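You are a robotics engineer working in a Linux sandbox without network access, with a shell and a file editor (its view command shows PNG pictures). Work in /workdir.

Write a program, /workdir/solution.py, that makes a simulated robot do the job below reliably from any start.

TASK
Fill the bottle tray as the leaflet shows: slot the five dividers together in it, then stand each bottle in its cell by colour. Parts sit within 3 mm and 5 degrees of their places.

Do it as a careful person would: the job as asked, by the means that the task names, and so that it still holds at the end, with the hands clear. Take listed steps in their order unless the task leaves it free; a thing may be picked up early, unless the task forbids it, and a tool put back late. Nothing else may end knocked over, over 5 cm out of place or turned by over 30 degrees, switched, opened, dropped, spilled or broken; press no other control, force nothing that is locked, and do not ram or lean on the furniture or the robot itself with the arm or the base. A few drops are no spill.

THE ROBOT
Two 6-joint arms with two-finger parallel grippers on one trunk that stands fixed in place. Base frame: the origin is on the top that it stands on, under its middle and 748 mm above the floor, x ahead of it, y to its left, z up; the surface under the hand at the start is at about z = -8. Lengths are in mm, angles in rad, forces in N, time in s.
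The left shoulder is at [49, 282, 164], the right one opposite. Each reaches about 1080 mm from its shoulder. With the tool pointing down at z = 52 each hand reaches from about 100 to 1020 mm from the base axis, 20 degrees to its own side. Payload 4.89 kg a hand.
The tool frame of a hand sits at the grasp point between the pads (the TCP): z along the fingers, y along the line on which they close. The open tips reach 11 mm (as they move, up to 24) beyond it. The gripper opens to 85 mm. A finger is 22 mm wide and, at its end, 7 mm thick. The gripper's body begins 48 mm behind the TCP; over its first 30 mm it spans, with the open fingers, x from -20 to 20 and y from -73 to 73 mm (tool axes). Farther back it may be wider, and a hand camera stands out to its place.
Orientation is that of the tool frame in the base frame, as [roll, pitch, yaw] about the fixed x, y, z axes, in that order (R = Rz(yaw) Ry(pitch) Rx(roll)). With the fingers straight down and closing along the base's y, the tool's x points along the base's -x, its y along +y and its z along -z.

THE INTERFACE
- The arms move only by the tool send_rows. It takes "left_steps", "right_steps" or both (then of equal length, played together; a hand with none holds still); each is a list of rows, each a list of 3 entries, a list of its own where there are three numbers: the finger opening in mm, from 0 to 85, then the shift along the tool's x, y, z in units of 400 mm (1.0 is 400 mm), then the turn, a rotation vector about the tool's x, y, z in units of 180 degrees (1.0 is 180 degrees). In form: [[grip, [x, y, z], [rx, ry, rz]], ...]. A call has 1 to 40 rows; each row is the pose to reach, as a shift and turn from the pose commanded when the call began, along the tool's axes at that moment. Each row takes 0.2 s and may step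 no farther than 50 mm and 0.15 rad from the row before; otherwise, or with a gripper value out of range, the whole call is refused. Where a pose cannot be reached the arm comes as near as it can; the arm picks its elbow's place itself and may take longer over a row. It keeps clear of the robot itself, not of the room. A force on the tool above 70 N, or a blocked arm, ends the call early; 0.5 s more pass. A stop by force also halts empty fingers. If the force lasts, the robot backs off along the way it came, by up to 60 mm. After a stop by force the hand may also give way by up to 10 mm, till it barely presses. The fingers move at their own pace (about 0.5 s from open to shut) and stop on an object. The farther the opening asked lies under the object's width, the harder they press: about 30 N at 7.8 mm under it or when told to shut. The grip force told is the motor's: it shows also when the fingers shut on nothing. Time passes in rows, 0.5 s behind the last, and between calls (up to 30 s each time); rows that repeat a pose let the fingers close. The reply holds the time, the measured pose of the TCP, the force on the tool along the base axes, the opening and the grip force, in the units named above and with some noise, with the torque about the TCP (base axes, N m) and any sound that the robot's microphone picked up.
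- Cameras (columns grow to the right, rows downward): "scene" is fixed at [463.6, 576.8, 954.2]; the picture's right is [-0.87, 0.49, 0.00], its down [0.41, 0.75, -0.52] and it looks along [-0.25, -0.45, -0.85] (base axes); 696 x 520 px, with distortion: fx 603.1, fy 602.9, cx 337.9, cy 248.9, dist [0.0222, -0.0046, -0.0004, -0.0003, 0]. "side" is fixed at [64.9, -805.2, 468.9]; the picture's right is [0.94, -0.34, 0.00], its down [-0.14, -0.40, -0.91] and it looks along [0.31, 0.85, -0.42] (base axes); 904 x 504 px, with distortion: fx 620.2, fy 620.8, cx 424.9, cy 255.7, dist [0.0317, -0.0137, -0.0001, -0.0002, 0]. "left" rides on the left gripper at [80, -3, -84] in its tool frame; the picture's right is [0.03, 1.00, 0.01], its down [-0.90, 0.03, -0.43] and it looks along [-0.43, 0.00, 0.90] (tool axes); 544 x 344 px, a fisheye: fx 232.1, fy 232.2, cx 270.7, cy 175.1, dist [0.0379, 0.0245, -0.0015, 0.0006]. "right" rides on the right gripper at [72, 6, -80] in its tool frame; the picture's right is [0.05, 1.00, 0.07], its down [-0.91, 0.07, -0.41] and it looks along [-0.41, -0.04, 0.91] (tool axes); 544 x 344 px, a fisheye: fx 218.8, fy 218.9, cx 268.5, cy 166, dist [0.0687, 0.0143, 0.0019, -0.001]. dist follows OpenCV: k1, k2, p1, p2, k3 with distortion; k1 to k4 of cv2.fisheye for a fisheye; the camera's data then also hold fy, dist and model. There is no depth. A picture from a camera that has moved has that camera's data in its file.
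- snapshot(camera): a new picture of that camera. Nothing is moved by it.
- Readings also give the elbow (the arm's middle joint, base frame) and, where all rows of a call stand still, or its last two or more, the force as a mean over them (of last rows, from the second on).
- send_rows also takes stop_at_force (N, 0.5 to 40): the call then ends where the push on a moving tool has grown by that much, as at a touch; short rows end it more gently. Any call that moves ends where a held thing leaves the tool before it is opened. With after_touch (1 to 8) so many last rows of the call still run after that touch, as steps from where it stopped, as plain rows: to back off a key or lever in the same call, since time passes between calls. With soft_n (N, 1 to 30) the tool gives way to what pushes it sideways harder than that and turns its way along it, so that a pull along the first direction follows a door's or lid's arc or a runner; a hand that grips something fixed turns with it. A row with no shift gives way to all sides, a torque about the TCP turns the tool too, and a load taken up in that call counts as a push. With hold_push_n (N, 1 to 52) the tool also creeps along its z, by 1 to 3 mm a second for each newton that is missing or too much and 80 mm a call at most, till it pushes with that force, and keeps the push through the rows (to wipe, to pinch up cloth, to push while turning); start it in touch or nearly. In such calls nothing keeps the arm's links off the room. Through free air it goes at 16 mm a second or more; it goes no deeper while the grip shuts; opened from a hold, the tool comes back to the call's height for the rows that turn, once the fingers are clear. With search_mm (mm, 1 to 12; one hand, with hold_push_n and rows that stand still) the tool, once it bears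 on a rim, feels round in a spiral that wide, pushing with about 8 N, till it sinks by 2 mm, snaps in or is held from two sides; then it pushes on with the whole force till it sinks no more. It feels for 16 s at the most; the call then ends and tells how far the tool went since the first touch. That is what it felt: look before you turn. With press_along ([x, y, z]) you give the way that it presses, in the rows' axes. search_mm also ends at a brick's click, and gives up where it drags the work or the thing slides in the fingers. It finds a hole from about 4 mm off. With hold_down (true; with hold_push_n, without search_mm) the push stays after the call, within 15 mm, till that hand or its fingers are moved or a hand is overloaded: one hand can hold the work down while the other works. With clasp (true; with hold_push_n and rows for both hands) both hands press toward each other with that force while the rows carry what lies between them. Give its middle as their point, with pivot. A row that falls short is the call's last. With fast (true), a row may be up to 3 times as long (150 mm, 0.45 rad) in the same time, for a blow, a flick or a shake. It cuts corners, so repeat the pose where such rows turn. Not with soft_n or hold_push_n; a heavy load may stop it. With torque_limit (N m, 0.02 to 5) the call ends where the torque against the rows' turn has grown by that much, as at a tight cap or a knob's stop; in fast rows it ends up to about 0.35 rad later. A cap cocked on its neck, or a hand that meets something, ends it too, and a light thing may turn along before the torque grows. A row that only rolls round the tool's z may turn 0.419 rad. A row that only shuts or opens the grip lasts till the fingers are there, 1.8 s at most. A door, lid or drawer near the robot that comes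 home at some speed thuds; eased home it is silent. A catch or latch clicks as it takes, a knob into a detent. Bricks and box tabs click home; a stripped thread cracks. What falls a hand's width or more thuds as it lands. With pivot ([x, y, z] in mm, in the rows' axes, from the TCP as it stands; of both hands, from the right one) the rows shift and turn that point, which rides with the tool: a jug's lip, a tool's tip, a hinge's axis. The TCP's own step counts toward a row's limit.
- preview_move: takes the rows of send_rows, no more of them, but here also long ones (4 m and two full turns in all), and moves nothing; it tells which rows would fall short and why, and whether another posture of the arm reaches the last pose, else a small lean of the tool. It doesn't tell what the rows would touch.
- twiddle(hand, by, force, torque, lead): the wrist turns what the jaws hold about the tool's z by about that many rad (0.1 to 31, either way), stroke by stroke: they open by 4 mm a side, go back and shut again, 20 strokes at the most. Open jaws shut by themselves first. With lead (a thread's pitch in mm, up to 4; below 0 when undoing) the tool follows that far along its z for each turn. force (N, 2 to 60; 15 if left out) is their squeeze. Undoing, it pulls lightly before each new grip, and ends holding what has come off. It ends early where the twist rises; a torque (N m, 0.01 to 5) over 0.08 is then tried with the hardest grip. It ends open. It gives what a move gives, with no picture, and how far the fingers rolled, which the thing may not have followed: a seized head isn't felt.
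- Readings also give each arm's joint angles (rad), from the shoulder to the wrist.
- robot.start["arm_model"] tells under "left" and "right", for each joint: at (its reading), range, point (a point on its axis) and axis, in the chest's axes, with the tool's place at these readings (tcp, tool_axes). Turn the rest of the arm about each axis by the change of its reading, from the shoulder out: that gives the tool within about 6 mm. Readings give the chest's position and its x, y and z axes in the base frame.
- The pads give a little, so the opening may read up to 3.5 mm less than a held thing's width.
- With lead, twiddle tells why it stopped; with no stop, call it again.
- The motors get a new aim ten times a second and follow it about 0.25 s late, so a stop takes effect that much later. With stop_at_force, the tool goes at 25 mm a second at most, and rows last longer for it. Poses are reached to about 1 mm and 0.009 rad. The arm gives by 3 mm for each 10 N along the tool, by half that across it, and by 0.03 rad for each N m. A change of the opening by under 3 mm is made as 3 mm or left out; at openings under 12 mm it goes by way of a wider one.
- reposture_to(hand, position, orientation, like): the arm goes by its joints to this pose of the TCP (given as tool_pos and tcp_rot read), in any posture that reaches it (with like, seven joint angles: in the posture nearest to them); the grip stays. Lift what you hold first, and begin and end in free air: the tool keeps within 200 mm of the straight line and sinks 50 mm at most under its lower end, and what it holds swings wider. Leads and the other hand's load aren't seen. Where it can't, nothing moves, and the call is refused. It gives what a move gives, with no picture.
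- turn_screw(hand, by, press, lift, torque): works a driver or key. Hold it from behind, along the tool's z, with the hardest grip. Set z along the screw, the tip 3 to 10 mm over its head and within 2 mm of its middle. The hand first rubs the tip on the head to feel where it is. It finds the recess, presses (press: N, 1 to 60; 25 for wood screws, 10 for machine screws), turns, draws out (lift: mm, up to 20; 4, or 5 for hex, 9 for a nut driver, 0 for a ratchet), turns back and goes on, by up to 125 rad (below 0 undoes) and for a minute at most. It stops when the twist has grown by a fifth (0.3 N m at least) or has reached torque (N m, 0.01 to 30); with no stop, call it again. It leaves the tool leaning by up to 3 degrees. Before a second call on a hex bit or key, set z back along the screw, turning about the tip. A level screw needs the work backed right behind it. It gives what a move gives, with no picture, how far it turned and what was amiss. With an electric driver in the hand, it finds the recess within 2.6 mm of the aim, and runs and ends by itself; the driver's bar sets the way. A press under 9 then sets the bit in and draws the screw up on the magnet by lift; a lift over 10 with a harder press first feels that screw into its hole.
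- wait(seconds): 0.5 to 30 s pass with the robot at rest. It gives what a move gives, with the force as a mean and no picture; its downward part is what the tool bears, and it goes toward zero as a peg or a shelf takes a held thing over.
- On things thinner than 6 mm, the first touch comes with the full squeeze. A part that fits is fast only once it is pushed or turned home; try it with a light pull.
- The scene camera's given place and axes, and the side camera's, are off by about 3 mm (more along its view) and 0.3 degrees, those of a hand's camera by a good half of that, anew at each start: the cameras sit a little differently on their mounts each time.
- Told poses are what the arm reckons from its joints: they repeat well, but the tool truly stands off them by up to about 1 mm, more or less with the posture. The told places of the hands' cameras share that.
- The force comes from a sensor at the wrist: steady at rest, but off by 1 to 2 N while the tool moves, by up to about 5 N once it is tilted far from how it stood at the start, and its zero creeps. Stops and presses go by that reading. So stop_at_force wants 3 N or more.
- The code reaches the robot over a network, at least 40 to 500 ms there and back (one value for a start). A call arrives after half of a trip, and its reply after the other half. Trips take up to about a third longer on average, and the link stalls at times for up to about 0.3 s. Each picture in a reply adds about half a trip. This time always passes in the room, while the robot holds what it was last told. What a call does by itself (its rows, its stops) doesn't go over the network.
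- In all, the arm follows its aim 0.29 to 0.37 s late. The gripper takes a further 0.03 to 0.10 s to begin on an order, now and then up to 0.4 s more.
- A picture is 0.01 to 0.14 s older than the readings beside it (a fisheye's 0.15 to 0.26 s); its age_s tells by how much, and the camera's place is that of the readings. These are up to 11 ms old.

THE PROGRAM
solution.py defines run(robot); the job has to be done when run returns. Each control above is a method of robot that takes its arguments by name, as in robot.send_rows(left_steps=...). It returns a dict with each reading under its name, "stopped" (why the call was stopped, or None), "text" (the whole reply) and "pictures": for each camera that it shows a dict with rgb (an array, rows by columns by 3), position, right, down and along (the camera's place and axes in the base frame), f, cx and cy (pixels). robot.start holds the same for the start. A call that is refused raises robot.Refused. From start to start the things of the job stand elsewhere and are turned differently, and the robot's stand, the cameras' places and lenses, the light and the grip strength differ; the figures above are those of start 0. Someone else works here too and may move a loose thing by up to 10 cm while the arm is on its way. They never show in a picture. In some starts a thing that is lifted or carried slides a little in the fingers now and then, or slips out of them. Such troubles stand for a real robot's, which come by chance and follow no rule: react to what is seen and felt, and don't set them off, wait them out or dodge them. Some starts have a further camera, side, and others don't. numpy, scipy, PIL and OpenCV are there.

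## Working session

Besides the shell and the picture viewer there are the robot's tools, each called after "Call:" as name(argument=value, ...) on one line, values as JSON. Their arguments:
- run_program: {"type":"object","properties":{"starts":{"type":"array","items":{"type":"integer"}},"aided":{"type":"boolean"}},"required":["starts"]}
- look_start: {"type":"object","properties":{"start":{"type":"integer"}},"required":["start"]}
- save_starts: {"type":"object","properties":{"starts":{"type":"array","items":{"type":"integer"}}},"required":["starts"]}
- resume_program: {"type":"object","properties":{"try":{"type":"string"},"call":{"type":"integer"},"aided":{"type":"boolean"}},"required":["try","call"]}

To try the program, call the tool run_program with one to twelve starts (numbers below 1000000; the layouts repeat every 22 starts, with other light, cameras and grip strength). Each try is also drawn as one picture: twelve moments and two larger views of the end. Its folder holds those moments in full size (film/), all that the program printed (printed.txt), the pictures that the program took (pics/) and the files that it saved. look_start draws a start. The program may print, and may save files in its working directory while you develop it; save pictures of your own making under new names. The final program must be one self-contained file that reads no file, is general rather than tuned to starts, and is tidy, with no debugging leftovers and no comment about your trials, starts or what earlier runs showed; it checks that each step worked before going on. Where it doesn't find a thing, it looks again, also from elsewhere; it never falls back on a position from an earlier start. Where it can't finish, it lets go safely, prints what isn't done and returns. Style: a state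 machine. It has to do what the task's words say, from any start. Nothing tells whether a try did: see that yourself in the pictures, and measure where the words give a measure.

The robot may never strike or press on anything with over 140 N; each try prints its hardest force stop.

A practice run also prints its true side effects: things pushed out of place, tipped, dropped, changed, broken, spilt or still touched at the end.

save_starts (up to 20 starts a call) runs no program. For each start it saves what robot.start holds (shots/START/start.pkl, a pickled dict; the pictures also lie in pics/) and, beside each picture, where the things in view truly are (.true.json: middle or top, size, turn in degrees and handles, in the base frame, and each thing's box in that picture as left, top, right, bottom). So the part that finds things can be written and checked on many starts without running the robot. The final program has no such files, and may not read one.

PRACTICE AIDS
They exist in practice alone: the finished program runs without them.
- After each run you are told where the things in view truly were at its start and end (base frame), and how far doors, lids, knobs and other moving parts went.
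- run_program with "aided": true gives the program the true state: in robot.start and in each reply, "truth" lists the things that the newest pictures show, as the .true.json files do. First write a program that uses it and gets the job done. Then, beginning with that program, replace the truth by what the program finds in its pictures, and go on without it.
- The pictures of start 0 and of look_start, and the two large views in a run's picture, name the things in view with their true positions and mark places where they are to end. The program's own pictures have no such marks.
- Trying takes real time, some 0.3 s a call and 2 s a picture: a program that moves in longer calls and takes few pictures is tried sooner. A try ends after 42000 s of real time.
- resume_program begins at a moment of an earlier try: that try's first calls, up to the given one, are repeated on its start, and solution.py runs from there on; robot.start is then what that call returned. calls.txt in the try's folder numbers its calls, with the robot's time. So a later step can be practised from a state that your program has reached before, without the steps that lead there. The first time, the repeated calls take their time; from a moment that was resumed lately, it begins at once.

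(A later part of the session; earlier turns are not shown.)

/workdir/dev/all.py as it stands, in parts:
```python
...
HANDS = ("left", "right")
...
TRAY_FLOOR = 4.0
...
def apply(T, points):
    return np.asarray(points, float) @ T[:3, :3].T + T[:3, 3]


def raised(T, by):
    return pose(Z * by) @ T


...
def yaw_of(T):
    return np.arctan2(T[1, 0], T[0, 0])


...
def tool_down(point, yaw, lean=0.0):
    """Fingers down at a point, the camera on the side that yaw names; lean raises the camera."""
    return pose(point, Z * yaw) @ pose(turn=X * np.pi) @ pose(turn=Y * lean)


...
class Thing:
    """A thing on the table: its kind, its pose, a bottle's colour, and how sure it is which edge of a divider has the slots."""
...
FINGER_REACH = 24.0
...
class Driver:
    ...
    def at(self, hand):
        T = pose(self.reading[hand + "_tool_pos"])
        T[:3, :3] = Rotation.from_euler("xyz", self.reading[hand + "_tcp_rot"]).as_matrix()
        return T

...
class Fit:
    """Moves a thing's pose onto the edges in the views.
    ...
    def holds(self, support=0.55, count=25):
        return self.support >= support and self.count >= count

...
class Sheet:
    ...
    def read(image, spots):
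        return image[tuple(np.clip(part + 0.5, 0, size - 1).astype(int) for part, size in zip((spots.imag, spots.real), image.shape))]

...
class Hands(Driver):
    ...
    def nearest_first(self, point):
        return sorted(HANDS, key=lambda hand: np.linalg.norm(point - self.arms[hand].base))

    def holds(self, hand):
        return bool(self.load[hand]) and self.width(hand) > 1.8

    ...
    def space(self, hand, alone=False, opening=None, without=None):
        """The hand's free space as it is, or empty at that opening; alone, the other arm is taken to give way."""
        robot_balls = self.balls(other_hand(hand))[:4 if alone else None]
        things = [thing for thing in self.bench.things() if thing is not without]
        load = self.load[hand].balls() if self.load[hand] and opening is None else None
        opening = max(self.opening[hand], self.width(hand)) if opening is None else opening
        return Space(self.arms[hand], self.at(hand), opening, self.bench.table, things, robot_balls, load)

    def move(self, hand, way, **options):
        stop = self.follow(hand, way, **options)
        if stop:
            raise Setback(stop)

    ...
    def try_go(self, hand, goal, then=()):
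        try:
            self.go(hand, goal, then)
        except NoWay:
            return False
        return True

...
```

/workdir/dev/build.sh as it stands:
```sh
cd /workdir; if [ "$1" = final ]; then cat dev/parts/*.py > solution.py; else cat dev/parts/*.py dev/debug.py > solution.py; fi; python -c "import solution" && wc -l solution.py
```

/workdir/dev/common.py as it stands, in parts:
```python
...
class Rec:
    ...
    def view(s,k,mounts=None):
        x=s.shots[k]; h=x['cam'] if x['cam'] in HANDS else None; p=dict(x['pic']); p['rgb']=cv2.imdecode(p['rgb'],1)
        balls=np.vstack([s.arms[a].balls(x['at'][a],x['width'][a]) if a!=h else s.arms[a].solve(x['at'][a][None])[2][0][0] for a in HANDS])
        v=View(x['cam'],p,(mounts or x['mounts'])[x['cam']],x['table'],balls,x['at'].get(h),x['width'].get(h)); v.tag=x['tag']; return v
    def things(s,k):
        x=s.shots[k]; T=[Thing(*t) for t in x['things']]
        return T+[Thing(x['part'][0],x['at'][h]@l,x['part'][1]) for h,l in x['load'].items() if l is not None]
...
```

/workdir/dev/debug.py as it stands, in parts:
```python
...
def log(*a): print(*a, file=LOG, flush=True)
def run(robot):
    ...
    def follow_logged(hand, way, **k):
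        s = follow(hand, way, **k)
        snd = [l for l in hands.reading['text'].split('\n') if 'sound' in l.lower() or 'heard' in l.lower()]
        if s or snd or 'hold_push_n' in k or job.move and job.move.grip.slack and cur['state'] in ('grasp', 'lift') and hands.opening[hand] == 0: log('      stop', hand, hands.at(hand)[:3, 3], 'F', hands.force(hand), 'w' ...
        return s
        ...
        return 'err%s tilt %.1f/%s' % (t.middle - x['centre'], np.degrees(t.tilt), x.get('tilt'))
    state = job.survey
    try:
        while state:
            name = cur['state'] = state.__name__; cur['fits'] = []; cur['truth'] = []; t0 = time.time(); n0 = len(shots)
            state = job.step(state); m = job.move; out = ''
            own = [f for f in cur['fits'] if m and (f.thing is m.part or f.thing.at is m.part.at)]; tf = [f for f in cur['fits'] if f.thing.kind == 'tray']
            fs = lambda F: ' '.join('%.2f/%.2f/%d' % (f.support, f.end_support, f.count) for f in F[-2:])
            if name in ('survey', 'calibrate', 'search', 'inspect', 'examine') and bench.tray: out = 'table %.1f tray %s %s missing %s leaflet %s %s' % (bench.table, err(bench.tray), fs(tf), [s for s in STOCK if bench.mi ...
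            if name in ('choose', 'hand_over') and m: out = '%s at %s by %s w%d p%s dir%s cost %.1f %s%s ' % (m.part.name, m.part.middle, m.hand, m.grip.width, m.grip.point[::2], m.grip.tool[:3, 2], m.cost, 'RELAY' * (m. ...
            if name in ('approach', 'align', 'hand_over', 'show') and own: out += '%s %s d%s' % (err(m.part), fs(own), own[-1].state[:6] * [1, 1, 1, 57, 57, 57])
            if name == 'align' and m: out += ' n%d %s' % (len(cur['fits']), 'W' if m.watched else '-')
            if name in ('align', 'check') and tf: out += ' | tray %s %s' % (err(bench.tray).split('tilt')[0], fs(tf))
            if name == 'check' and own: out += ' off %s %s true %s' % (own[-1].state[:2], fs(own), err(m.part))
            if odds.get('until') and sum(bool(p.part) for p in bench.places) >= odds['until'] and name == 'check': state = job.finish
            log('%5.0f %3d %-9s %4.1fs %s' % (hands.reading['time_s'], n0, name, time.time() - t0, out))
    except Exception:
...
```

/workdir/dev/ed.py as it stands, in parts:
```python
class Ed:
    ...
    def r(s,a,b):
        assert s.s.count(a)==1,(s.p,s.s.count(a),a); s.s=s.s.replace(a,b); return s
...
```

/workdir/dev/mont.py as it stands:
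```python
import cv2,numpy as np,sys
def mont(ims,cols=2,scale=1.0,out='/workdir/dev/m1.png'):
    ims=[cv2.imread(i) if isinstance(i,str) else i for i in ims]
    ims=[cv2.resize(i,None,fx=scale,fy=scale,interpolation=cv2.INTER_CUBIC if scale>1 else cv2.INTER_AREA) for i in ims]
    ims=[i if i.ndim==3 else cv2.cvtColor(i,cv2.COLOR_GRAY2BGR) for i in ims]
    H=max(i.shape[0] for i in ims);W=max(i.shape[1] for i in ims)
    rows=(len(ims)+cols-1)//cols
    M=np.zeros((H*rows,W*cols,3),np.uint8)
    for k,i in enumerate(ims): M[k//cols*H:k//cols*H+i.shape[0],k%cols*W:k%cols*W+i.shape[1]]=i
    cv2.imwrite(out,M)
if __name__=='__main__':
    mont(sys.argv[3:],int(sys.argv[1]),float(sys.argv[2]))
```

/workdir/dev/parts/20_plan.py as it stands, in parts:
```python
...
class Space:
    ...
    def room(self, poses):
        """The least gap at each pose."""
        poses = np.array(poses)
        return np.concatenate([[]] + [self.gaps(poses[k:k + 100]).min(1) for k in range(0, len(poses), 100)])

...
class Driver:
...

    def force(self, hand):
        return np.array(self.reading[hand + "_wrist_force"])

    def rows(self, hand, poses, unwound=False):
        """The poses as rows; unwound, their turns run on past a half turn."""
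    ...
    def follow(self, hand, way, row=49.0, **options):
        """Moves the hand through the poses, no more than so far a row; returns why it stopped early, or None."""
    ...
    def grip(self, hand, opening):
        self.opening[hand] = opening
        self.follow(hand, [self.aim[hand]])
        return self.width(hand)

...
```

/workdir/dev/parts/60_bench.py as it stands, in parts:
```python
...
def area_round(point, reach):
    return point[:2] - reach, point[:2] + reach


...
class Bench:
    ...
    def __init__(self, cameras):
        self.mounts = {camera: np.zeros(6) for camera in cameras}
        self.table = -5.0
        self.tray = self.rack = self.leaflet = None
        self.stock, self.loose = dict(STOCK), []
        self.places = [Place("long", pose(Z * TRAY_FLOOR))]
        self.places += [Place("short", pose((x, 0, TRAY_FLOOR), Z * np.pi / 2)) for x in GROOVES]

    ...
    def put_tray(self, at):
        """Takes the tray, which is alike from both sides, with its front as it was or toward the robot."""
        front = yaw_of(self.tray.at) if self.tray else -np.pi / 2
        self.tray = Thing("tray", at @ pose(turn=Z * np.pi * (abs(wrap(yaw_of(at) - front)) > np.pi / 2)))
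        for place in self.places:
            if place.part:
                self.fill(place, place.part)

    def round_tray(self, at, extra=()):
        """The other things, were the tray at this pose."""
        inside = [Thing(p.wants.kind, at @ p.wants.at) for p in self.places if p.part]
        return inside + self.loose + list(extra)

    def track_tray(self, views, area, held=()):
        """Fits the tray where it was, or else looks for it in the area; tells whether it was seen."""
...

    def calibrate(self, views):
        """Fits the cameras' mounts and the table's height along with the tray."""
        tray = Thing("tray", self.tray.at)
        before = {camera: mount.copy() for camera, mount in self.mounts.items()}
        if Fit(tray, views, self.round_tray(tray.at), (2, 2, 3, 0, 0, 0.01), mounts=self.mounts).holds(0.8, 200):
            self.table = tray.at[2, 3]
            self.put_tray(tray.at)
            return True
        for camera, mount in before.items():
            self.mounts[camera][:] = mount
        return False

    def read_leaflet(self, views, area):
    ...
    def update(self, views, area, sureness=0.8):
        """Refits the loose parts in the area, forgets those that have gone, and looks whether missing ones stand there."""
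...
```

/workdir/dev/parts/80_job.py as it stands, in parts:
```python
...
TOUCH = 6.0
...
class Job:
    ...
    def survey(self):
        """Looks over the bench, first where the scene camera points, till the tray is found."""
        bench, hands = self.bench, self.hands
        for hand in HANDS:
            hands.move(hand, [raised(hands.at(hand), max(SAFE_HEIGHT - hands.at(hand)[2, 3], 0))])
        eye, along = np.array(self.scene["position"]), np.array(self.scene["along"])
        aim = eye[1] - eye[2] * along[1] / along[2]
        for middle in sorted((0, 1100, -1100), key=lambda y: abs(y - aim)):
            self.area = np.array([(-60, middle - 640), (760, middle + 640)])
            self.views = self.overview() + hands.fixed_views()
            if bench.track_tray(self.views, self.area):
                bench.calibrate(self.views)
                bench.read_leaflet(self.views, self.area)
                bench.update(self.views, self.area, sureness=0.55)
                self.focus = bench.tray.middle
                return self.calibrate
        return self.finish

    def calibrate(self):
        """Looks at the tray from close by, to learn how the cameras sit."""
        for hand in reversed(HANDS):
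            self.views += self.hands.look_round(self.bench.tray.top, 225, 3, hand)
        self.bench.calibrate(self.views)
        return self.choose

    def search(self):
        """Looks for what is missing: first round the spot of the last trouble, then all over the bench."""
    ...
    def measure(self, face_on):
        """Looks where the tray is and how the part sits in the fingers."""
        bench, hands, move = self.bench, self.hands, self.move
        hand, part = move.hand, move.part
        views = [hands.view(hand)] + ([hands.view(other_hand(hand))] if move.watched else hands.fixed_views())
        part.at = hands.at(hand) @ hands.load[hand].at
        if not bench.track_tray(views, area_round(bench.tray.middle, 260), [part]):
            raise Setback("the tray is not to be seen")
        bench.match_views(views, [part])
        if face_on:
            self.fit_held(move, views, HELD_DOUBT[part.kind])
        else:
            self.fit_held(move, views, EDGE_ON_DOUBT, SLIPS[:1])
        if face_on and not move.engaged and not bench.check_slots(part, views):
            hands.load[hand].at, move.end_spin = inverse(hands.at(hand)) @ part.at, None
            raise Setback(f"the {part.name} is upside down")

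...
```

```bash
cd /workdir; cat dev/parts/40_fit.py; cat dev/common.py dev/lg.sh dev/show.py dev/ed.py
```

```text
# ---------------------------------------------------------------------------- fitting shapes to edges

OUTLINE, LIT = 0.0, 1.0
MOUNT_DOUBT = np.array([1.5, 1.5, 2.0, 0.003, 0.003, 0.003])
PROFILE_STEP = 0.5
FLAT = 0.88


def edge(a, b, outward, sort=OUTLINE, step=4.0):
    """Samples along a straight edge: point, direction, the way out of its face, and its sort."""
    a, b = np.array(a, float), np.array(b, float)
    count = max(1, round(np.linalg.norm(b - a) / step))
    points = a + (np.arange(count)[:, None] + 0.5) / count * (b - a)
    return np.hstack([points, np.tile([*unit(b - a), *outward, sort], (count, 1))])


def box_outline(size, eye, step=4.0):
    """The edges at which a box stands out from what is behind it, as seen from the eye."""
    half, centre = size / 2, Z * size[2] / 2
    facing = lambda axis, side: side * (eye - centre)[axis] > half[axis]
    rows = []
    for (a, b, c), side_a, side_b in itertools.product(((0, 1, 2), (1, 2, 0), (2, 0, 1)), (-1, 1), (-1, 1)):
        if facing(a, side_a) != facing(b, side_b):
            out = side_a * np.eye(3)[a] + side_b * np.eye(3)[b]
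            reach = np.eye(3)[c] * max(half[c] - 3, 0.5)
            middle = centre + out * half
            rows.append(edge(middle - reach, middle + reach, out, OUTLINE, step if half[c] > 3 else 0.3))
    return np.vstack(rows)


def tray_edges(eye):
    rows = [box_outline(np.array(SIZES["tray"]), eye, 8.0)]
    rows[0] = rows[0][(rows[0][:, 2] > 1) & (rows[0][:, 2] < TRAY_HEIGHT - 1)]
    for (along, out, grooves), side in itertools.product(((X, Y, GROOVES), (Y, X, (0.0,))), (-1, 1)):
        outer = Z * TRAY_HEIGHT + side * out * (TRAY_HALF @ out[:2])
        inner = Z * TRAY_HEIGHT + side * out * (TRAY_INNER @ out[:2])
        reach = along * (TRAY_HALF @ along[:2] - 2)
        rows.append(edge(outer - reach, outer + reach, side * out, LIT))
        end = TRAY_INNER @ along[:2]
        marks = [-end] + [g + s * GROOVE_MOUTH for g in grooves for s in (-1, 1)] + [end]
        rows += [edge(inner + along * (a + 2), inner + along * (b - 2), -side * out, LIT)
                 for a, b in zip(marks[::2], marks[1::2])]
        for groove, way in itertools.product(grooves, (-1, 1)):
            lip = inner + along * (groove - way * GROOVE_MOUTH)
            if way * (lip - eye) @ along > 0.3 * (eye - lip)[2]:
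                rows.append(edge(lip + side * out, lip + side * out * 4, way * along, LIT, 0.75))
    return np.vstack(rows)


def divider_edges(thing, eye):
    """A divider's outline and slots; upright, also the lit strip of its top edge; lying, those of its lit face."""
    half, thick, height = thing.size[0] / 2, thing.size[1] / 2, thing.size[2]
    outline = box_outline(thing.size, eye)
    slots = SLOTS[thing.kind]
    mouth = height if thing.kind == "long" else 0.0
    at_slot = (np.abs(outline[:, :1] - slots).min(1) < 6) & (np.abs(outline[:, 2] - mouth) < 1)
    chamfer = (np.abs(outline[:, 0]) > half - 1) * np.clip(1 - outline[:, 2] / 7, 0, 1)
    outline[:, 0] -= np.sign(outline[:, 0]) * 2.5 * chamfer
    rows = [outline[~at_slot]]
    if abs(unit(eye - Z * height / 2)[1]) > 0.6:
        low, high = sorted((abs(mouth - 7), abs(mouth - SLOT_DEPTH + 2)))
        for slot, side in itertools.product(slots, (-1, 1)):
            x = slot + 3 * side
            y = thick * np.sign(eye[1]) * np.sign(side * (eye[0] - x))
            if abs(eye[0] - x) < 0.7 * abs(eye[1]):
                rows.append(edge((x, y, low), (x, y, high), -side * X))
    if eye[2] > height and thing.tilt < 0.7:
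        rows[0] = rows[0][rows[0][:, 2] < height - 1]
        marks = [-half] + [g + s * GROOVE_MOUTH for g in slots for s in (-1, 1) if mouth] + [half]
        for a, b in zip(marks[::2], marks[1::2]):
            rows += [edge((a + 2, s * thick, height), (b - 2, s * thick, height), s * Y, LIT) for s in (-1, 1)]
            rows += [edge((x, -0.5, height), (x, 0.5, height), s * X, LIT, 0.3) for x, s in ((a, -1), (b, 1))]
    rows = np.vstack(rows)
    if thing.at[2, 1] * np.sign(eye[1]) > FLAT:
        rows = rows[rows[:, 4] == 0]
        rows[:, [1, 7]] = thick * np.sign(eye[1]), 0
    return rows


def bottle_edges(eye, colour):
    """The rim of the cap, the flanks of cap and body, and the near arcs of label and foot."""
    bearing, distance = np.arctan2(eye[1], eye[0]), np.hypot(eye[0], eye[1]) + 1e-6
    rows = []
    arcs = [(CAP_RADIUS - 0.35, BOTTLE_HEIGHT, np.pi, 28), (BOTTLE_RADIUS - 1.3, 3.0, 1.1, 8)]
    if colour != "white":
        arcs.append((BOTTLE_RADIUS, 50.0, 1.1, 10))
    for radius, z, span, count in arcs:
        angles = bearing + span * (2 * (np.arange(count) + 0.5) / count - 1)
        out = np.stack([np.cos(angles), np.sin(angles), 0 * angles], -1)
        flank_seen, from_above = out @ eye > radius + 0.1 * abs(eye[2] - z), eye[2] > z
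        if z == BOTTLE_HEIGHT:
            keep, way_out = flank_seen | from_above, out if from_above else Z + 0 * out
        else:
            keep, way_out = flank_seen, 0 * out - Z
        rows.append(np.hstack([radius * out + Z * z, np.cross(Z, out), way_out, 0 * out[:, :1]])[keep])
    flanks = [(CAP_RADIUS, z, 0.0) for z in (87, 91, 95, 99)]
    flanks += [(BOTTLE_RADIUS, z, 0.0) for z in (range(8, 63, 6) if colour == "white" else (8, 12, 16, 53, 57, 61))]
    flanks += [(BOTTLE_RADIUS * np.cos(a), 64 + 19 * np.sin(a), a) for a in np.arange(0.1, 1.0, 0.08)]
    for (radius, z, slope), side in itertools.product(flanks, (-1, 1)):
        graze = (radius - (eye[2] - z) * np.tan(slope)) / distance
        if abs(graze) < 0.75:
            angle = bearing + side * np.arccos(graze)
            out = np.array([np.cos(angle), np.sin(angle), 0])
            point, normal = radius * out + Z * z, out * np.cos(slope) + Z * np.sin(slope)
            rows.append([[*point, *unit(np.cross(normal, eye - point)), *normal, OUTLINE]])
    return np.vstack(rows)


def edges_of(thing, eye):
    """A thing's edge samples in its own frame, for an eye given in the base frame."""
    eye = apply(inverse(thing.at), eye)
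    if thing.kind == "tray":
        return tray_edges(eye)
    if thing.kind == "bottle":
        return bottle_edges(eye, thing.colour)
    if thing.kind == "leaflet":
        return box_outline(thing.size, eye, 12.0)
    return divider_edges(thing, eye)


def screens(thing, others):
    """The boxes and balls that may hide a thing's edges, the tray's own walls among them."""
    boxes, balls = thing.boxes() if thing.kind == "tray" else [], []
    for other in others:
        if other is thing:
            continue
        if other.kind == "bottle":
            balls.append(other.balls() + [0, 0, 0, 2])
        else:
            boxes += [(frame, half + (other.kind != "tray") * np.array([1, 1.5, 0])) for frame, half in other.boxes()]
    return boxes, balls


def skew_rows(points, gradients):
    """How far points move along their gradients for a small shift and turn of their frame."""
    return np.hstack([gradients, np.cross(points, gradients)])


class Profiles:
    """How strong an edge each of a thing's visible edge samples finds at each offset across it."""

    def __init__(self, thing, view, others, reach):
        frame = view.frame
        rows = edges_of(thing, frame[:3, 3])
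        end_on = np.abs(dot(rows[:, 3:6], unit(rows[:, :3] - apply(inverse(thing.at), frame[:3, 3])))) > 0.93
        rows = rows[view.sees(apply(thing.at, rows[:, :3]), *screens(thing, others)) & ~end_on]
        points = apply(thing.at, rows[:, :3])
        pixels = view.project(points)
        slopes = np.stack([view.project(points + axis) - pixels for axis in np.eye(3)], -1)
        along, outward = (np.einsum("nij,nj->ni", slopes, rows[:, k:k + 3] @ thing.at[:3, :3].T) for k in (3, 6))
        across = unit(along)[:, ::-1] * [1, -1]
        across *= np.where(dot(across, outward) < 0, -1, 1)[:, None]
        gradients = np.einsum("nij,ni->nj", slopes, across)
        self.view, self.count = view, len(rows)
        self.pixels, self.across = pixels, across
        self.by_thing = skew_rows(rows[:, :3], gradients @ thing.at[:3, :3])
        self.by_mount = -skew_rows(apply(inverse(frame), points), gradients @ frame[:3, :3])
        self.strength = np.zeros((0, int(2 * reach / PROFILE_STEP) + 1))
        if not self.count:
            return
        offsets = np.arange(-reach - 2, reach + 2.1, PROFILE_STEP)
        grid = pixels[:, None] + offsets[:, None] * across[:, None]
        light = np.mean([view.sample(view.light, grid + by * unit(along)[:, None]) for by in (-1.2, 0, 1.2)], 0)
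        light = ndimage.gaussian_filter1d(light, 1.2, axis=1)
        colours = light ** (1 / GAMMA)
        bright = ndimage.maximum_filter1d(colours, 13, axis=1)[:, 4:-4] + 0.02
        change = np.linalg.norm((light[:, 5:-3] - light[:, 3:-5]) / (GAMMA * (0.8 * bright) ** (GAMMA - 1)), axis=-1)
        self.strength = change / (bright.max(-1) + 0.3) * self.fitting(thing, rows, colours[:, 1:-7], colours[:, 7:-1])

    @staticmethod
    def fitting(thing, rows, inside, outside):
        """How well the colours on the two sides suit an edge of this thing, from 0 to 1."""
        if thing.kind == "leaflet":
            return likeness(inside, "white") * (inside.sum(-1) > 2)
        if thing.colour == "white":
            return likeness(inside, "white")
        hue = np.radians(HUES[thing.colour or "card"])
        tint = np.cos(hue - np.radians([0, 120, 240]))
        depth_in, depth_out = (side @ tint / (side.max(-1) + 0.1) for side in (inside, outside))
        suits = np.clip(depth_in / (0.3 if thing.colour else 0.12) - 0.4, 0, 1)
        lit = (inside - outside) @ [1, 0, -0.7] > 0
        return suits * np.where(rows[:, 9:] == LIT, lit, depth_in > depth_out - (0.2 if thing.colour else 0.1))


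class Fit:
    """Moves a thing's pose onto the edges in the views.

    doubt is how far off the pose may be: shifts along and turns about the thing's own axes,
    about the point pivot. With mounts, the cameras' mount errors are fitted as well.
    support is the share of the visible edge samples that then lie on an edge, count their number;
    end_support is that share among the samples that tell where the thing is along its length.
    """

    def __init__(self, thing, views, others, doubt, pivot=(0, 0, 0), reach=8.0, mounts=None):
        self.thing, self.views, self.others, self.mounts = thing, views, others, mounts or {}
        self.start, self.pivot = thing.at, pose(pivot)
        self.doubt = np.concatenate([np.array(doubt) + 1e-7] + [MOUNT_DOUBT * (1 if camera in HANDS else 2) for camera in self.mounts])
        self.state = np.concatenate([np.zeros(6)] + list(self.mounts.values()))
        self.support = self.end_support = self.count = 0
        for span in (reach, 4.0, 3.0):
            if not self.improve(span, search=span == reach):
                break

    @property
    def merit(self):
        """The support, less for a fit that rests on few samples."""
        return self.support * self.count / (self.count + 40)

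    def holds(self, support=0.55, count=25):
        return self.support >= support and self.count >= count

    def linearise(self, reach):
        """The samples' edge strengths, how the samples move with the state, and their weights."""
        self.profiles = [Profiles(self.thing, view, self.others, reach) for view in self.views]
        slopes = []
        for p in self.profiles:
            own = p.by_thing.copy()
            own[:, 3:] -= np.cross(self.pivot[:3, 3], own[:, :3])
            slopes.append(np.hstack([own] + [p.by_mount * (p.view.camera == camera) for camera in self.mounts]))
        trust = [np.full(p.count, 1.0 if p.view.hand else 0.2) for p in self.profiles]
        return np.vstack([p.strength for p in self.profiles]), np.vstack(slopes), np.concatenate(trust)

    @staticmethod
    def lengthwise(slopes, trust):
        """Each sample's share in telling where the thing is along its length."""
        weights = trust * slopes[:, 0] ** 2
        return weights / (weights.sum() + 0.1)

    def best_guess(self, strength, slopes, trust, reach):
        """The step, out of many within the doubt, that puts most samples near edges."""
        near = ndimage.gaussian_filter1d(np.tanh(strength / 0.12), 1.0, axis=1)
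        chance = np.random.default_rng(0)
        step = np.zeros(len(self.state))
        weights = trust + 0.4 * trust.sum() * self.lengthwise(slopes, trust)
        for scale in (1.0, 0.4, 0.15):
            guesses = np.tile(step, (250, 1))
            guesses[1:, :6] += scale * self.doubt[:6] * chance.normal(size=(249, 6))
            columns = np.round((guesses @ slopes.T + reach) / PROFILE_STEP).astype(int)
            within = (columns >= 0) & (columns < near.shape[1])
            scores = (near[np.arange(len(near)), columns * within] * within) @ weights
            step = guesses[np.argmax(scores - 0.3 * ((guesses / self.doubt) ** 2).sum(1))]
        return step

    def improve(self, reach, search):
        strength, slopes, trust = self.linearise(reach)
        self.count = len(strength)
        if self.count < 6:
            self.support = self.end_support = 0
            return False
        left, middle, right = strength[:, :-2], strength[:, 1:-1], strength[:, 2:]
        peaks = np.where((middle >= left) & (middle > right), middle, 0)
        places = (np.arange(1, middle.shape[1] + 1) * PROFILE_STEP - reach
                  + PROFILE_STEP * np.clip((right - left) / (2 * np.abs(2 * middle - left - right) + 1e-9), -0.5, 0.5))
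        step = self.best_guess(strength, slopes, trust, reach) if search else np.zeros(len(self.state))
        samples = np.arange(self.count)
        for width in (2.0, 1.5, 1.2, 1.0, 0.8, 0.8):
            off = places - (slopes @ step)[:, None]
            chosen = np.argmax(peaks * np.exp(-0.5 * (off / (width + 0.5)) ** 2), axis=1)
            found, off = peaks[samples, chosen], off[samples, chosen]
            weights = 4 * trust * np.tanh(found / 0.08) ** 2 / (1 + (off / width) ** 2) ** 2
            normal = slopes.T @ (weights[:, None] * slopes) + np.diag(self.doubt ** -2.0)
            step = np.linalg.solve(normal, slopes.T @ (weights * places[samples, chosen]) - self.state / self.doubt ** 2)
        self.state = self.state + step
        hits = (found > 0.035) & (np.abs(off) < 1.3)
        self.support, self.end_support = np.average(hits, weights=trust), hits @ self.lengthwise(slopes, trust)
        self.thing.at = self.start @ self.pivot @ pose(self.state[:3], self.state[3:6]) @ inverse(self.pivot)
        for k, mount in enumerate(self.mounts.values()):
            mount[:] = self.state[6 + 6 * k:12 + 6 * k]
        return True
import sys,glob,pickle,time
sys.path.insert(0,'/workdir/dev')
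from mont import mont
exec(compile(''.join(open(f).read() for f in sorted(glob.glob('/workdir/dev/parts/*.py'))),'/workdir/dev/all.py','exec'))
open('/workdir/dev/all.py','w').write(''.join(open(f).read() for f in sorted(glob.glob('/workdir/dev/parts/*.py'))))
np.set_printoptions(precision=2,suppress=True,linewidth=200)
NAMES={'floor':'red','lemon':'yellow','pine':'green','rinse':'blue','silver':'white'}
def true_things(truth):
    out=[]
    for t in truth:
        kind={'bottle tray':'tray','long divider':'long','short divider':'short'}.get(t['name'],'bottle' if t['name'].endswith(' bottle') and t['name'].split()[0] in NAMES else None)
        if kind: out.append(Thing(kind,pose(t['centre'][:2]+[t['foot_top_z'][0]],Z*np.radians(t['yaw'])),NAMES.get(t['name'].split()[0])))
    return out
def load(s):
    D=pickle.load(open(glob.glob(f'/workdir/runs/00[67]_start{s}/shots.pkl')[0],'rb'))
    arms={h:Arm(h,D['start']) for h in HANDS}; mounts={h:np.zeros(6) for h in HANDS+('scene',)}; V=[]
    for x in D['shots']:
        h=x['cam'] if x['cam'] in HANDS else None
        balls=np.vstack([arms[a].balls(x['at'][a],x['width'][a]) if a!=h else arms[a].solve(x['at'][a][None])[2][0][0] for a in HANDS])
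        v=View(x['cam'],x['pic'],mounts[x['cam']],-4,balls,x['at'].get(h),x['width'].get(h)); v.tag=x['tag']; V.append(v)
    return V,true_things(D['truth']),mounts
def draw(view,things,others=(),scale=2,crop=None,gain=140):
    im=cv2.resize(np.clip(view.rgb[...,::-1]*gain,0,255).astype(np.uint8),None,fx=scale,fy=scale,interpolation=cv2.INTER_CUBIC)
    for c in cv2.findContours(cv2.resize(view.gripper|(view.sight<9000).astype(np.uint8),None,fx=scale,fy=scale),cv2.RETR_LIST,cv2.CHAIN_APPROX_NONE)[0]: cv2.drawContours(im,[c],-1,(120,60,0),1)
    P=[]
    for t in things:
        p=Profiles(t,view,others,3.0)
        for px,st in zip(p.pixels,p.strength):
            q=(px+0.5)*scale-0.5; P.append(q); cv2.circle(im,tuple((q*16).round().astype(int)),12,(0,255,0) if st[4:9].max()>0.035 and 3<st.argmax()<9 else (255,0,255),-1,cv2.LINE_AA,4)
    if crop and P:
        c=np.mean([np.min(P,0),np.max(P,0)],0).astype(int); x0=max(0,c[0]-crop[0]//2); y0=max(0,c[1]-crop[1]//2); im=im[y0:y0+crop[1],x0:x0+crop[0]]
    return im[::-1,::-1].copy() if view.hand else im
STARTS=[1,2,3,4,5,6,7,9,10,11,16,18,21,41]
class Rec:
    def __init__(s,name):
        s.D=pickle.load(open(glob.glob(f'/workdir/runs/{name}/shots.pkl')[0],'rb')); s.shots=s.D['shots']; s.arms={h:Arm(h,s.D['start']) for h in HANDS}
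    def view(s,k,mounts=None):
        x=s.shots[k]; h=x['cam'] if x['cam'] in HANDS else None; p=dict(x['pic']); p['rgb']=cv2.imdecode(p['rgb'],1)
        balls=np.vstack([s.arms[a].balls(x['at'][a],x['width'][a]) if a!=h else s.arms[a].solve(x['at'][a][None])[2][0][0] for a in HANDS])
        v=View(x['cam'],p,(mounts or x['mounts'])[x['cam']],x['table'],balls,x['at'].get(h),x['width'].get(h)); v.tag=x['tag']; return v
    def things(s,k):
        x=s.shots[k]; T=[Thing(*t) for t in x['things']]
        return T+[Thing(x['part'][0],x['at'][h]@l,x['part'][1]) for h,l in x['load'].items() if l is not None]
    def truth(s,k): return [(t['name'],t['centre'],t['yaw'],t.get('tilt')) for t in s.shots[k]['truth'] or []]
# condensed log: lg.sh RUN from to
awk -v a=${2:-0} -v b=${3:-99999} '{if ($1+0>0 && $1!="stop") t=$1+0; if (t>=a && t<=b) print}' /workdir/runs/$1/log.txt | grep -vE " (release|press|lift|carry|recover|insert|take_over) +[0-9.]+s *$" | sed -E 's/ +[0-9.]+s / /; s/table .*missing/miss/; s/leaflet True//; s/stopped in row [0-9]+ \([a-z]+ hand\)://; s/array//g; s/ divider//g; s/\| tray.*off/off/; s/\| tray.*//; s/ +/ /g' | cut -c1-170
from common import *
R=Rec(sys.argv[1]); sc=float(sys.argv[2]); kinds=sys.argv[3].split(',')
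ims=[]
for k in map(int,sys.argv[4:]):
    T=R.things(k); im=draw(R.view(k),[t for t in T if t.kind in kinds],T,sc); cv2.putText(im,'%d %s'%(k,R.shots[k]['tag']),(5,20),0,0.6,(255,255,255),1); ims.append(im)
mont(ims,max(1,int(1900/ims[0].shape[1])),1)
class Ed:
    def __init__(s,p): s.p='/workdir/dev/'+p; s.s=open(s.p).read()
    def r(s,a,b):
        assert s.s.count(a)==1,(s.p,s.s.count(a),a); s.s=s.s.replace(a,b); return s
    def cut(s,a,b,new):
        i=s.s.index(a); j=s.s.index(b,i+1) if b else len(s.s); s.s=s.s[:i]+new+s.s[j:]; return s
    def w(s): open(s.p,'w').write(s.s)
```

```bash
cd /workdir; ls runs | tr '\n' ' '; sh dev/lg.sh 020_start37 | head -50; sed -n 1,40p dev/t_drag.py
```

```text
003_start8 004_start0 005_start13 006_start1 006_start2 007_start10 007_start11 007_start16 007_start18 007_start21 007_start3 007_start4 007_start41 007_start5 007_start6 007_start7 007_start9 008_start1 008_start3 008_start5 009_start1 010_start0 010_start1 010_start2 010_start3 010_start4 010_start5 011_start25 011_start27 011_start28 011_start29 011_start30 011_start32 011_start33 011_start34 011_start35 011_start36 012_start44 012_start45 012_start47 012_start50 012_start55 012_start59 012_start61 012_start64 013_start25 013_start33 013_start45 013_start47 013_start55 013_start61 014_start100 014_start103 014_start105 014_start108 015_start31 016_start55 017_start31 017_start33 017_start47 017_start9 018_start31 018_start33 018_start47 018_start53 018_start75 019_start12 019_start14 019_start15 019_start17 019_start20 019_start22 019_start23 019_start31 019_start75 019_start97 020_start14 020_start17 020_start20 020_start24 020_start26 020_start37 no side camera
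inject {'long': 1.0, 'rows': (5, 18), 'until': 1}
 27 0 survey miss [] []
 70 9 calibrate miss [] [('red bottle', ([ 258.2, -135.2, 44.3]), 'err[ 0.2 -1.2 -3.7] tilt 0.0/0'), ('blue bottle', ([ 387.7, -247.8, 44.3]), 'err[ 0.7 -0.8 -3.7] tilt 0
 70 15 choose long at [348.6 298. 27.3] by left w4 p[ 0. 46.] dir[ 0. -0. -1.] cost 2.2 
 74 15 approach err[ 2.2 0.2 -3.7] tilt 0.0/0 0.80/0.42/175 d[ 1.7 1.1 -0. -0. 0. 0.3]
 82 16 grasp 
 95 16 show 
 95 16 align n4 W 
 112 18 review 
 124 21 show 
 124 21 align n4 W 
 141 23 review 
 154 26 show 
 156 26 align err[ 0.5 -0.5 1.9] tilt 0.3/0 0.83/0.66/312 d[ 0.1 -0.4 0.3 0.1 0.2 -0. ] n6 W 
 stop left [295.1 59.2 54.9] F [-0.2 0.1 0.9] w 4.1 the force [] short 5.7
 168 30 check off [-0.1 0.6] 0.84/1.00/183 true err[-0.4 -0.2 1.3] tilt 0.0/0
 171 31 finish 
from dry import *
def at_shot(run,k):
    R=Rec(run); x=R.shots[k]; st=int(run.split('start')[1])%22; j=Dry(41 if st==19 else st); j.survey(); b=j.bench; T=R.things(k)
    b.table=x['table']; b.tray=T[0]; b.rack=T[1]; b.leaflet=T[2]; rest=T[3:]
    for p,f in zip(b.places,x['placed']):
        if f: p.part=rest.pop(0)
    b.loose=rest
    for h in HANDS: j.hands.follow(h,[x['at'][h]])
    return j,R
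if __name__=='__main__':
  ims=[]
  for run,k in (('013_start33',78),('013_start47',103),('013_start47',158)):
    j,R=at_shot(run,k); b=j.bench; V=[R.view(i) for i in range(k-5,k)]
    b.adopt(b.sightings(V,area_round(R.shots[k]['focus'],170))[0].thing); part=b.loose[-1]
    P=Planner(j.hands,part,[p for p in b.places if not p.part][0],[]); tried=[]; v=V[2]; im=draw(v,[part],scale=1)[::-1,::-1].copy()
    for n in range(3):
        h,touch,shift=P.drag(tried); tried.append(shift); p=apply(touch,Z*24); print(run,k,h,p-part.middle,touch[:3,2],shift)
        a,c=v.project(np.array([p,p+shift])).astype(int); cv2.arrowedLine(im,tuple(a),tuple(c),[(0,0,255),(0,255,255),(255,0,0)][n],2)
    ims.append(im[::-1,::-1].copy())
  mont(ims,3,1.1)
```

```bash
cd /workdir/dev; cat > t_touch.py <<'E'
from common import *
import os
runs=sys.argv[1:]
for run in runs:
    R=Rec(run); S=R.shots
    ks=[k for k,x in enumerate(S) if x['tag'] in ('survey','calibrate')]
    tr=[t for k in ks for t in S[k]['truth'] or [] if t['name']=='bottle tray']
    if not tr: continue
    tz=tr[0]['centre'][2]-23; out='%s true %d'%(run,tz)
    k1=ks[-1]+1
    pairs=[k for k in range(len(S)-1) if S[k]['tag']=='align'==S[k+1]['tag'] and S[k]['cam'] in HANDS and S[k]['load'][S[k]['cam']] is not None and S[k+1]['cam'] in HANDS and S[k+1]['cam']!=S[k]['cam']][::3][:6]
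    for mode in ('free','touch'):
        M={c:np.zeros(6) for c in S[0]['mounts']}
        V=[R.view(k,M) for k in ks]; T=R.things(k1); tray=T[0]
        if mode=='touch': tray.at=raised(tray.at,tz-tray.at[2,3])
        for it in range(2):
            f=Fit(tray,V,T,(2,2,3 if mode=='free' else 0,0,0,0.01),mounts=M)
        z=tray.at[2,3]; sup=[]; dis=[]
        for k in pairs:
            T=R.things(k); P=[]
            W=[R.view(k,M),R.view(k+1,M)]
            t=Thing('tray',raised(T[0].at,z-T[0].at[2,3])); sup.append(Fit(t,W,T[1:],(2,2,0,0,0,0.015),reach=6).support)
            for w in W:
                t=Thing('tray',raised(T[0].at,z-T[0].at[2,3])); Fit(t,[w],T[1:],(2,2,0,0,0,0.015),reach=6); P.append(t.at[:2,3])
            dis.append(np.linalg.norm(P[0]-P[1]))
        out+=' | %s z%+.1f fit %.2f Lz %+.1f Rz %+.1f sup %.2f dis %.1f'%(mode,z-tz,f.support,M['left'][2],M['right'][2],np.mean(sup or [0]),np.mean(dis or [0]))
    print(out,flush=True)
E
python t_touch.py 020_start37 020_start14 020_start17 020_start20 020_start24 020_start26 019_start12 019_start15 > /tmp/a.txt & python t_touch.py 019_start22 019_start23 011_start25 011_start27 011_start28 011_start29 011_start30 011_start32 > /tmp/b.txt; wait; cat /tmp/a.txt /tmp/b.txt
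```

```text
020_start37 true -4 | free z+1.9 fit 0.96 Lz -6.9 Rz -1.9 sup 0.59 dis 3.5 | touch z-0.0 fit 0.97 Lz -5.2 Rz -0.2 sup 0.86 dis 2.6
020_start14 true -2 | free z-1.7 fit 0.97 Lz +1.8 Rz +0.0 sup 0.97 dis 1.0 | touch z-0.0 fit 0.97 Lz +0.3 Rz -1.3 sup 0.96 dis 0.9
020_start17 true -1 | free z-0.5 fit 0.98 Lz -0.1 Rz -1.6 sup 1.00 dis 1.0 | touch z-0.0 fit 0.98 Lz -0.6 Rz -2.1 sup 1.00 dis 0.7
020_start20 true -8 | free z-2.0 fit 0.98 Lz -1.3 Rz -3.3 sup 1.00 dis 0.3 | touch z-0.0 fit 0.98 Lz -3.0 Rz -5.1 sup 0.99 dis 1.2
020_start24 true -1 | free z-3.1 fit 0.96 Lz -0.2 Rz +3.0 sup 0.00 dis 0.0 | touch z-0.0 fit 0.96 Lz -2.9 Rz +0.4 sup 0.00 dis 0.0
020_start26 true -8 | free z-2.6 fit 0.94 Lz +0.4 Rz -0.3 sup 0.00 dis 0.0 | touch z-0.0 fit 0.94 Lz -1.6 Rz -2.5 sup 0.00 dis 0.0
019_start12 true -4 | free z-1.7 fit 0.98 Lz +1.3 Rz -0.2 sup 0.99 dis 1.6 | touch z+0.0 fit 0.98 Lz -0.2 Rz -1.7 sup 1.00 dis 0.5
019_start15 true -1 | free z-2.1 fit 0.98 Lz +0.1 Rz +0.2 sup 0.83 dis 2.9 | touch z+0.0 fit 0.98 Lz -1.6 Rz -1.6 sup 1.00 dis 1.6
019_start22 true 0 | free z-0.3 fit 0.97 Lz -0.9 Rz -1.1 sup 0.92 dis 0.4 | touch z-0.0 fit 0.97 Lz -1.2 Rz -1.4 sup 0.92 dis 0.4
019_start23 true -7 | free z-0.1 fit 0.98 Lz -1.2 Rz -2.3 sup 0.96 dis 1.0 | touch z+0.0 fit 0.98 Lz -1.2 Rz -2.4 sup 0.96 dis 1.0
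011_start25 true -10 | free z+0.2 fit 0.97 Lz -4.0 Rz -0.6 sup 0.96 dis 1.4 | touch z-0.0 fit 0.97 Lz -3.8 Rz -0.4 sup 0.97 dis 1.4
011_start27 true -10 | free z+1.9 fit 0.97 Lz -2.3 Rz -1.2 sup 0.00 dis 0.0 | touch z+0.0 fit 0.97 Lz -0.7 Rz +0.5 sup 0.00 dis 0.0
011_start28 true -10 | free z-0.8 fit 0.98 Lz +1.5 Rz -0.3 sup 0.97 dis 0.5 | touch z+0.0 fit 0.98 Lz +0.8 Rz -1.0 sup 0.97 dis 0.6
011_start29 true -10 | free z-0.6 fit 0.98 Lz -0.7 Rz -1.7 sup 0.97 dis 1.0 | touch z+0.0 fit 0.98 Lz -1.2 Rz -2.2 sup 0.97 dis 1.0
011_start30 true -7 | free z-1.1 fit 0.98 Lz -1.1 Rz +2.1 sup 0.97 dis 0.8 | touch z+0.0 fit 0.98 Lz -2.1 Rz +1.2 sup 0.97 dis 0.5
011_start32 true -6 | free z-2.6 fit 0.98 Lz +1.2 Rz -0.8 sup 0.96 dis 1.2 | touch z-0.0 fit 0.98 Lz -0.9 Rz -3.1 sup 0.97 dis 1.2
```

```bash
cd /workdir/dev; cat > t_press.py <<'E'
from common import *
import re
for run in ['011_start25','011_start28','011_start29','011_start30','011_start32','011_start34','011_start35','019_start12','019_start22','019_start23','019_start15']:
    R=Rec(run); tr=[t for x in R.shots for t in x['truth'] or [] if t['name']=='bottle tray']; tz=tr[0]['centre'][2]-23
    L=open(f'/workdir/runs/{run}/log.txt').read().split('\n'); out=[]
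    for a,b in zip(L,L[1:]):
        if ' press ' in b and 'stop' in a:
            n=[float(x) for x in re.findall(r'-?\d+\.?\d*',a)[:6]]; out.append('%.1f(%.0fN)'%(n[2]-24-74-tz,n[5]))
    print(run,tz,tr[0]['foot_top_z'],out)
E
python t_press.py
```

```text
011_start25 -10.0 [-10.0, 36.0] ['0.3(1N)', '-0.5(2N)', '-0.4(3N)', '-0.5(3N)']
011_start28 -10.0 [-10.0, 36.0] ['0.1(2N)', '-0.1(2N)', '0.1(1N)', '0.1(1N)']
011_start29 -10.0 [-10.0, 36.0] ['0.5(2N)', '0.6(2N)', '0.3(2N)', '0.2(2N)']
011_start30 -7.0 [-7.0, 39.0] ['0.3(2N)', '0.4(1N)', '0.1(2N)', '0.3(2N)']
011_start32 -6.0 [-6.0, 40.0] ['-0.9(1N)', '-0.9(1N)', '-0.7(1N)', '-0.7(1N)']
011_start34 -6.0 [-6.0, 40.0] ['-0.2(2N)', '0.0(2N)', '-0.1(2N)', '0.0(2N)']
011_start35 -6.0 [-6.0, 40.0] ['0.2(2N)', '0.1(2N)', '0.2(2N)', '0.1(2N)']
019_start12 -4.0 [-4.0, 42.0] []
019_start22 0.0 [0.0, 46.0] []
019_start23 -7.0 [-7.0, 39.0] []
019_start15 -1.0 [-1.0, 45.0] []
```

```bash
cd /workdir/dev; cat > e1.py <<'E'
from ed import Ed
Ed('parts/60_bench.py').r('''        self.table = -5.0
''','''        self.table, self.table_felt = -5.0, False
''').r('''    def calibrate(self, views):
        """Fits the cameras' mounts and the table's height along with the tray."""
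        tray = Thing("tray", self.tray.at)
        before = {camera: mount.copy() for camera, mount in self.mounts.items()}
        if Fit(tray, views, self.round_tray(tray.at), (2, 2, 3, 0, 0, 0.01), mounts=self.mounts).holds(0.8, 200):
            self.table = tray.at[2, 3]
            self.put_tray(tray.at)
            return True
        for camera, mount in before.items():
            self.mounts[camera][:] = mount
        return False
''','''    def raise_table(self, by):
        self.table += by
        for thing in self.things():
            thing.at = raised(thing.at, by)

    def calibrate(self, views):
        """Fits the cameras' mounts along with the tray, and also the table's height unless that has been felt."""
        tray, doubt = Thing("tray", self.tray.at), (2, 2, 0 if self.table_felt else 3, 0, 0, 0.01)
        before = {camera: mount.copy() for camera, mount in self.mounts.items()}
        if Fit(tray, views, self.round_tray(tray.at), doubt, mounts=self.mounts).holds(0.8, 200):
            self.raise_table(tray.at[2, 3] - self.table)
            self.put_tray(tray.at)
        else:
            for camera, mount in before.items():
                self.mounts[camera][:] = mount
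''').w()
Ed('parts/80_job.py').r('''                return self.calibrate
        return self.finish
''','''                return self.feel
        return self.finish

    def feel(self):
        """Touches the tray's floor with the shut fingers, to learn how high the table is."""
        bench, hands = self.bench, self.hands
        point = apply(bench.tray.at, Z * (TRAY_FLOOR + FINGER_REACH))
        for hand, side in itertools.product(hands.nearest_first(point), (-1, 1)):
            touch = tool_down(point, yaw_of(bench.tray.at) + side * np.pi / 2)
            if hands.space(hand, True, 0.0).room([touch])[0] > 0 and hands.try_go(hand, raised(touch, 110), then=[touch]):
                hands.opening[hand] = 0.0
                hands.move(hand, [hands.aim[hand], raised(touch, 30)], row=20.0)
                if hands.follow(hand, [raised(touch, -15)], row=4.0, stop_at_force=TOUCH):
                    off = hands.at(hand)[2, 3] - touch[2, 3]
                    bench.table_felt = abs(off) < 12
                    bench.raise_table(off * bench.table_felt)
                hands.move(hand, [raised(touch, 110)])
                hands.grip(hand, 85.0)
                break
        return self.calibrate
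''').r('''        self.bench.calibrate(self.views)
        return self.choose
''','''        self.bench.calibrate(self.views)
        self.bench.update(self.views, self.area)
        return self.choose
''').r('''        if not bench.track_tray(views, area_round(bench.tray.middle, 260), [part]):
''','''        if not any(bench.track_tray(some, area_round(bench.tray.middle, 260), [part]) for some in (views, views[:1])):
''').w()
Ed('parts/20_plan.py').r('''    def force(self, hand):
        return np.array(self.reading[hand + "_wrist_force"])

''','').w()
Ed('debug.py').r("hands.force(hand)","np.array(hands.reading[hand + '_wrist_force'])").r("('survey', 'calibrate', 'search'","('survey', 'feel', 'calibrate', 'search'").w()
E
python e1.py; sh lg.sh 020_start24 0 420 | cut -c1-200; cat ../runs/020_start24/printed.txt | sort | uniq -c; sh lg.sh 020_start26 | cut -c1-200;
```

```text
inject {'long': 1.0, 'rows': (5, 18), 'until': 1}
 37 0 survey miss [] []
 91 10 calibrate miss [] []
 91 16 choose long at [431.2 358.8 31.8] by left w4 p[ 0. 46.] dir[ 0. -0. -1.] cost 2.5 
 97 16 approach err[-0.5 0.2 -2.2] tilt 0.0/0 0.98/0.85/173 d[ 0.8 0. -0. 0. -0. -0. ]
 107 17 grasp 
 stop left [290.6 117.3 143. ] F [-0.5 0.3 0.9] w 0.0 INJECTED: the held thing left the tool [] short -0.9
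 140 17 search miss [('long', None)] [] leads [([319.3, 123.7, 26.1])]
 172 23 examine miss [] [('long', ([319.3, 123.8, 25.7]), 'err[ 0.3 -0.2 -3.3] tilt 91.2/91')]
 172 28 examine miss [] [('long', ([319.3, 123.8, 25.7]), '')]
 172 28 choose 
 stop left [261.8 107.7 45.3] F [-0.7 -0.1 3.2] w 0.0 the force [] short 20.4
 stop left [222.7 97.6 37. ] F [0.3 0.3 2.6] w 0.0 [] short -8.3
 201 28 drag 
 219 28 search miss [('long', None)] [] leads [([318.3, 123.3, 25.8])]
 251 34 examine miss [] [('long', ([318.2, 123.4, 25.7]), 'err[ 0.2 -0.6 -3.3] tilt 91.6/91')]
 251 39 examine miss [] [('long', ([318.2, 123.4, 25.7]), '')]
 251 39 choose 
 stop left [336.3 130.9 61.4] F [ 1. -1.1 2.2] w 0.0 the force [] short 21.7
 stop left [374.1 140.5 62.5] F [-2.5 -1.4 7.6] w 0.0 [] short 1.1
 281 39 drag 
 300 39 search miss [('long', None)] [] leads [([349.8, 125.9, 25.9])]
 342 45 examine miss [] [('long', ([349.8, 126.5, 26.1]), 'err[-0.2 0.5 -2.9] tilt 90.9/91')]
 342 50 examine miss [] [('long', ([349.8, 126.5, 26.1]), '')]
 342 50 choose 
 stop left [365.1 140.8 61.5] F [-0.1 -1.3 0.9] w 0.0 the force [] short 21.5
 stop left [398.9 161. 62.4] F [-2.5 -1.1 7.7] w 0.0 [] short 0.9
 374 50 drag 
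 392 50 search miss [('long', None)] [] leads [([380.5, 135.7, 25.9])]
      1 Not in place: long divider, short divider, short divider, short divider, short divider, red bottle, yellow bottle, green bottle, blue bottle, white bottle, red bottle, yellow bottle, green bottle, blue bottle, white bottle
      1 carry: INJECTED: the held thing left the tool
     23 drag: no grip could take the long divider as it lay
no side camera
inject {'long': 1.0, 'rows': (5, 18), 'until': 1}
 32 0 survey miss [] []
 85 9 calibrate miss [] []
 85 15 choose long at [313.4 384.9 24.3] by left w4 p[ 0. 46.] dir[ 0. -0. -1.] cost 2.0 
 90 15 approach err[ 0.4 -0.2 -2.7] tilt 0.0/0 0.98/0.90/172 d[ 0. 0.1 0. 0. 0. -0. ]
 99 16 grasp 
 stop left [280. 155.5 137.4] F [ 0. -0.2 -0.1] w 0.0 INJECTED: the held thing left the tool [] short 0.0
 127 16 search miss [('long', None)] [] leads [([289.1, 221.7, 16.2])]
 156 21 examine miss [] [('long', ([289.1, 221.5, 16.1]), 'err[ 0.1 0.5 -1.9] tilt 17.1/17')]
 156 26 examine miss [] [('long', ([289.1, 221.5, 16.1]), '')]
 156 26 choose long at [289.1 221.5 16.1] by left w4 p[48. 46.] dir[ 0. -0. -1.] cost 49.0 skew0.60 
 177 26 approach err[ 0.1 0.9 -0.4] tilt 16.7/17 0.98/0.94/127 d[-0.2 0.7 1.3 -0.3 0.1 -0. ]
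 stop left [237.5 225.1 47.8] F [0.8 1.4 0. ] w 29.2 the force [] short 3.9
 stop left [236.2 224.2 48.8] F [0.9 1.5 0.3] w 17.9 the force [] short 1.1
 189 27 grasp 
 stop left [208.5 166.2 66.4] F [1.1 1.6 0.1] w 0.0 the held t [] short -21.3
 214 27 search miss [('long', None)] [] leads [([316.1, 268.5, 8.1])]
 242 32 examine miss [] [('long', ([316. , 268.2, 8.2]), 'err[-0. -0.8 -0.8] tilt 128.2/124')]
 242 37 examine miss [] [('long', ([316. , 268.2, 8.2]), '')]
 242 37 choose long at [316. 268.2 8.2] by left w4 p[108. 12.] dir[-0. 0. 1.] cost 45.8 RELAY 
 255 37 approach err[-1.6 -4.6 -2.9] tilt 128.1/124 0.88/0.04/67 d[-0.7 0.8 4.5 -0.1 -0.3 0.3]
 261 38 grasp 
 276 38 hand_over long at [340. 2.4 249. ] by right w4 p[ 0. 46.] dir[ 0.7 -0. -0.7] cost 16.0 err[ 0. -2.6 7. ] tilt 112.0/113 0.97/0.92/142 d[ 1.8 0.1 3.2 -0. -0.8 0.1]
 286 40 grasp 
 311 40 show err[ 4.1 -0.7 -5.9] tilt 1.4/1 0.98/1.00/101 d[3.3 0.2 2.6 1.1 5. 0. ]
 313 42 align err[ 4.1 -1.7 -5.6] tilt 0.2/2 0.92/0.93/101 d[-0. -0.3 -0. -0.1 0. -0.1] n6 - 
 stop right [253.3 136.7 50.2] F [-2.5 2.1 -0.6] w 4.0 the forc [] short 3.5
 328 46 check off [-1.1 -0.6] 1.00/1.00/93 true err[ 2.9 -1.3 -2.6] tilt 0.0/0
 331 47 finish 
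```

```bash
cd /workdir/dev; python show.py 020_start24 1.15 long 24 26 36 47 ; cp m1.png m2.png; python show.py 020_start26 1.15 long,tray 22 24 26 34 40 46; grep -n "force" ../runs/020_start26/calls.txt | head -5 | cut -c1-200
```

```text
(no output)
```

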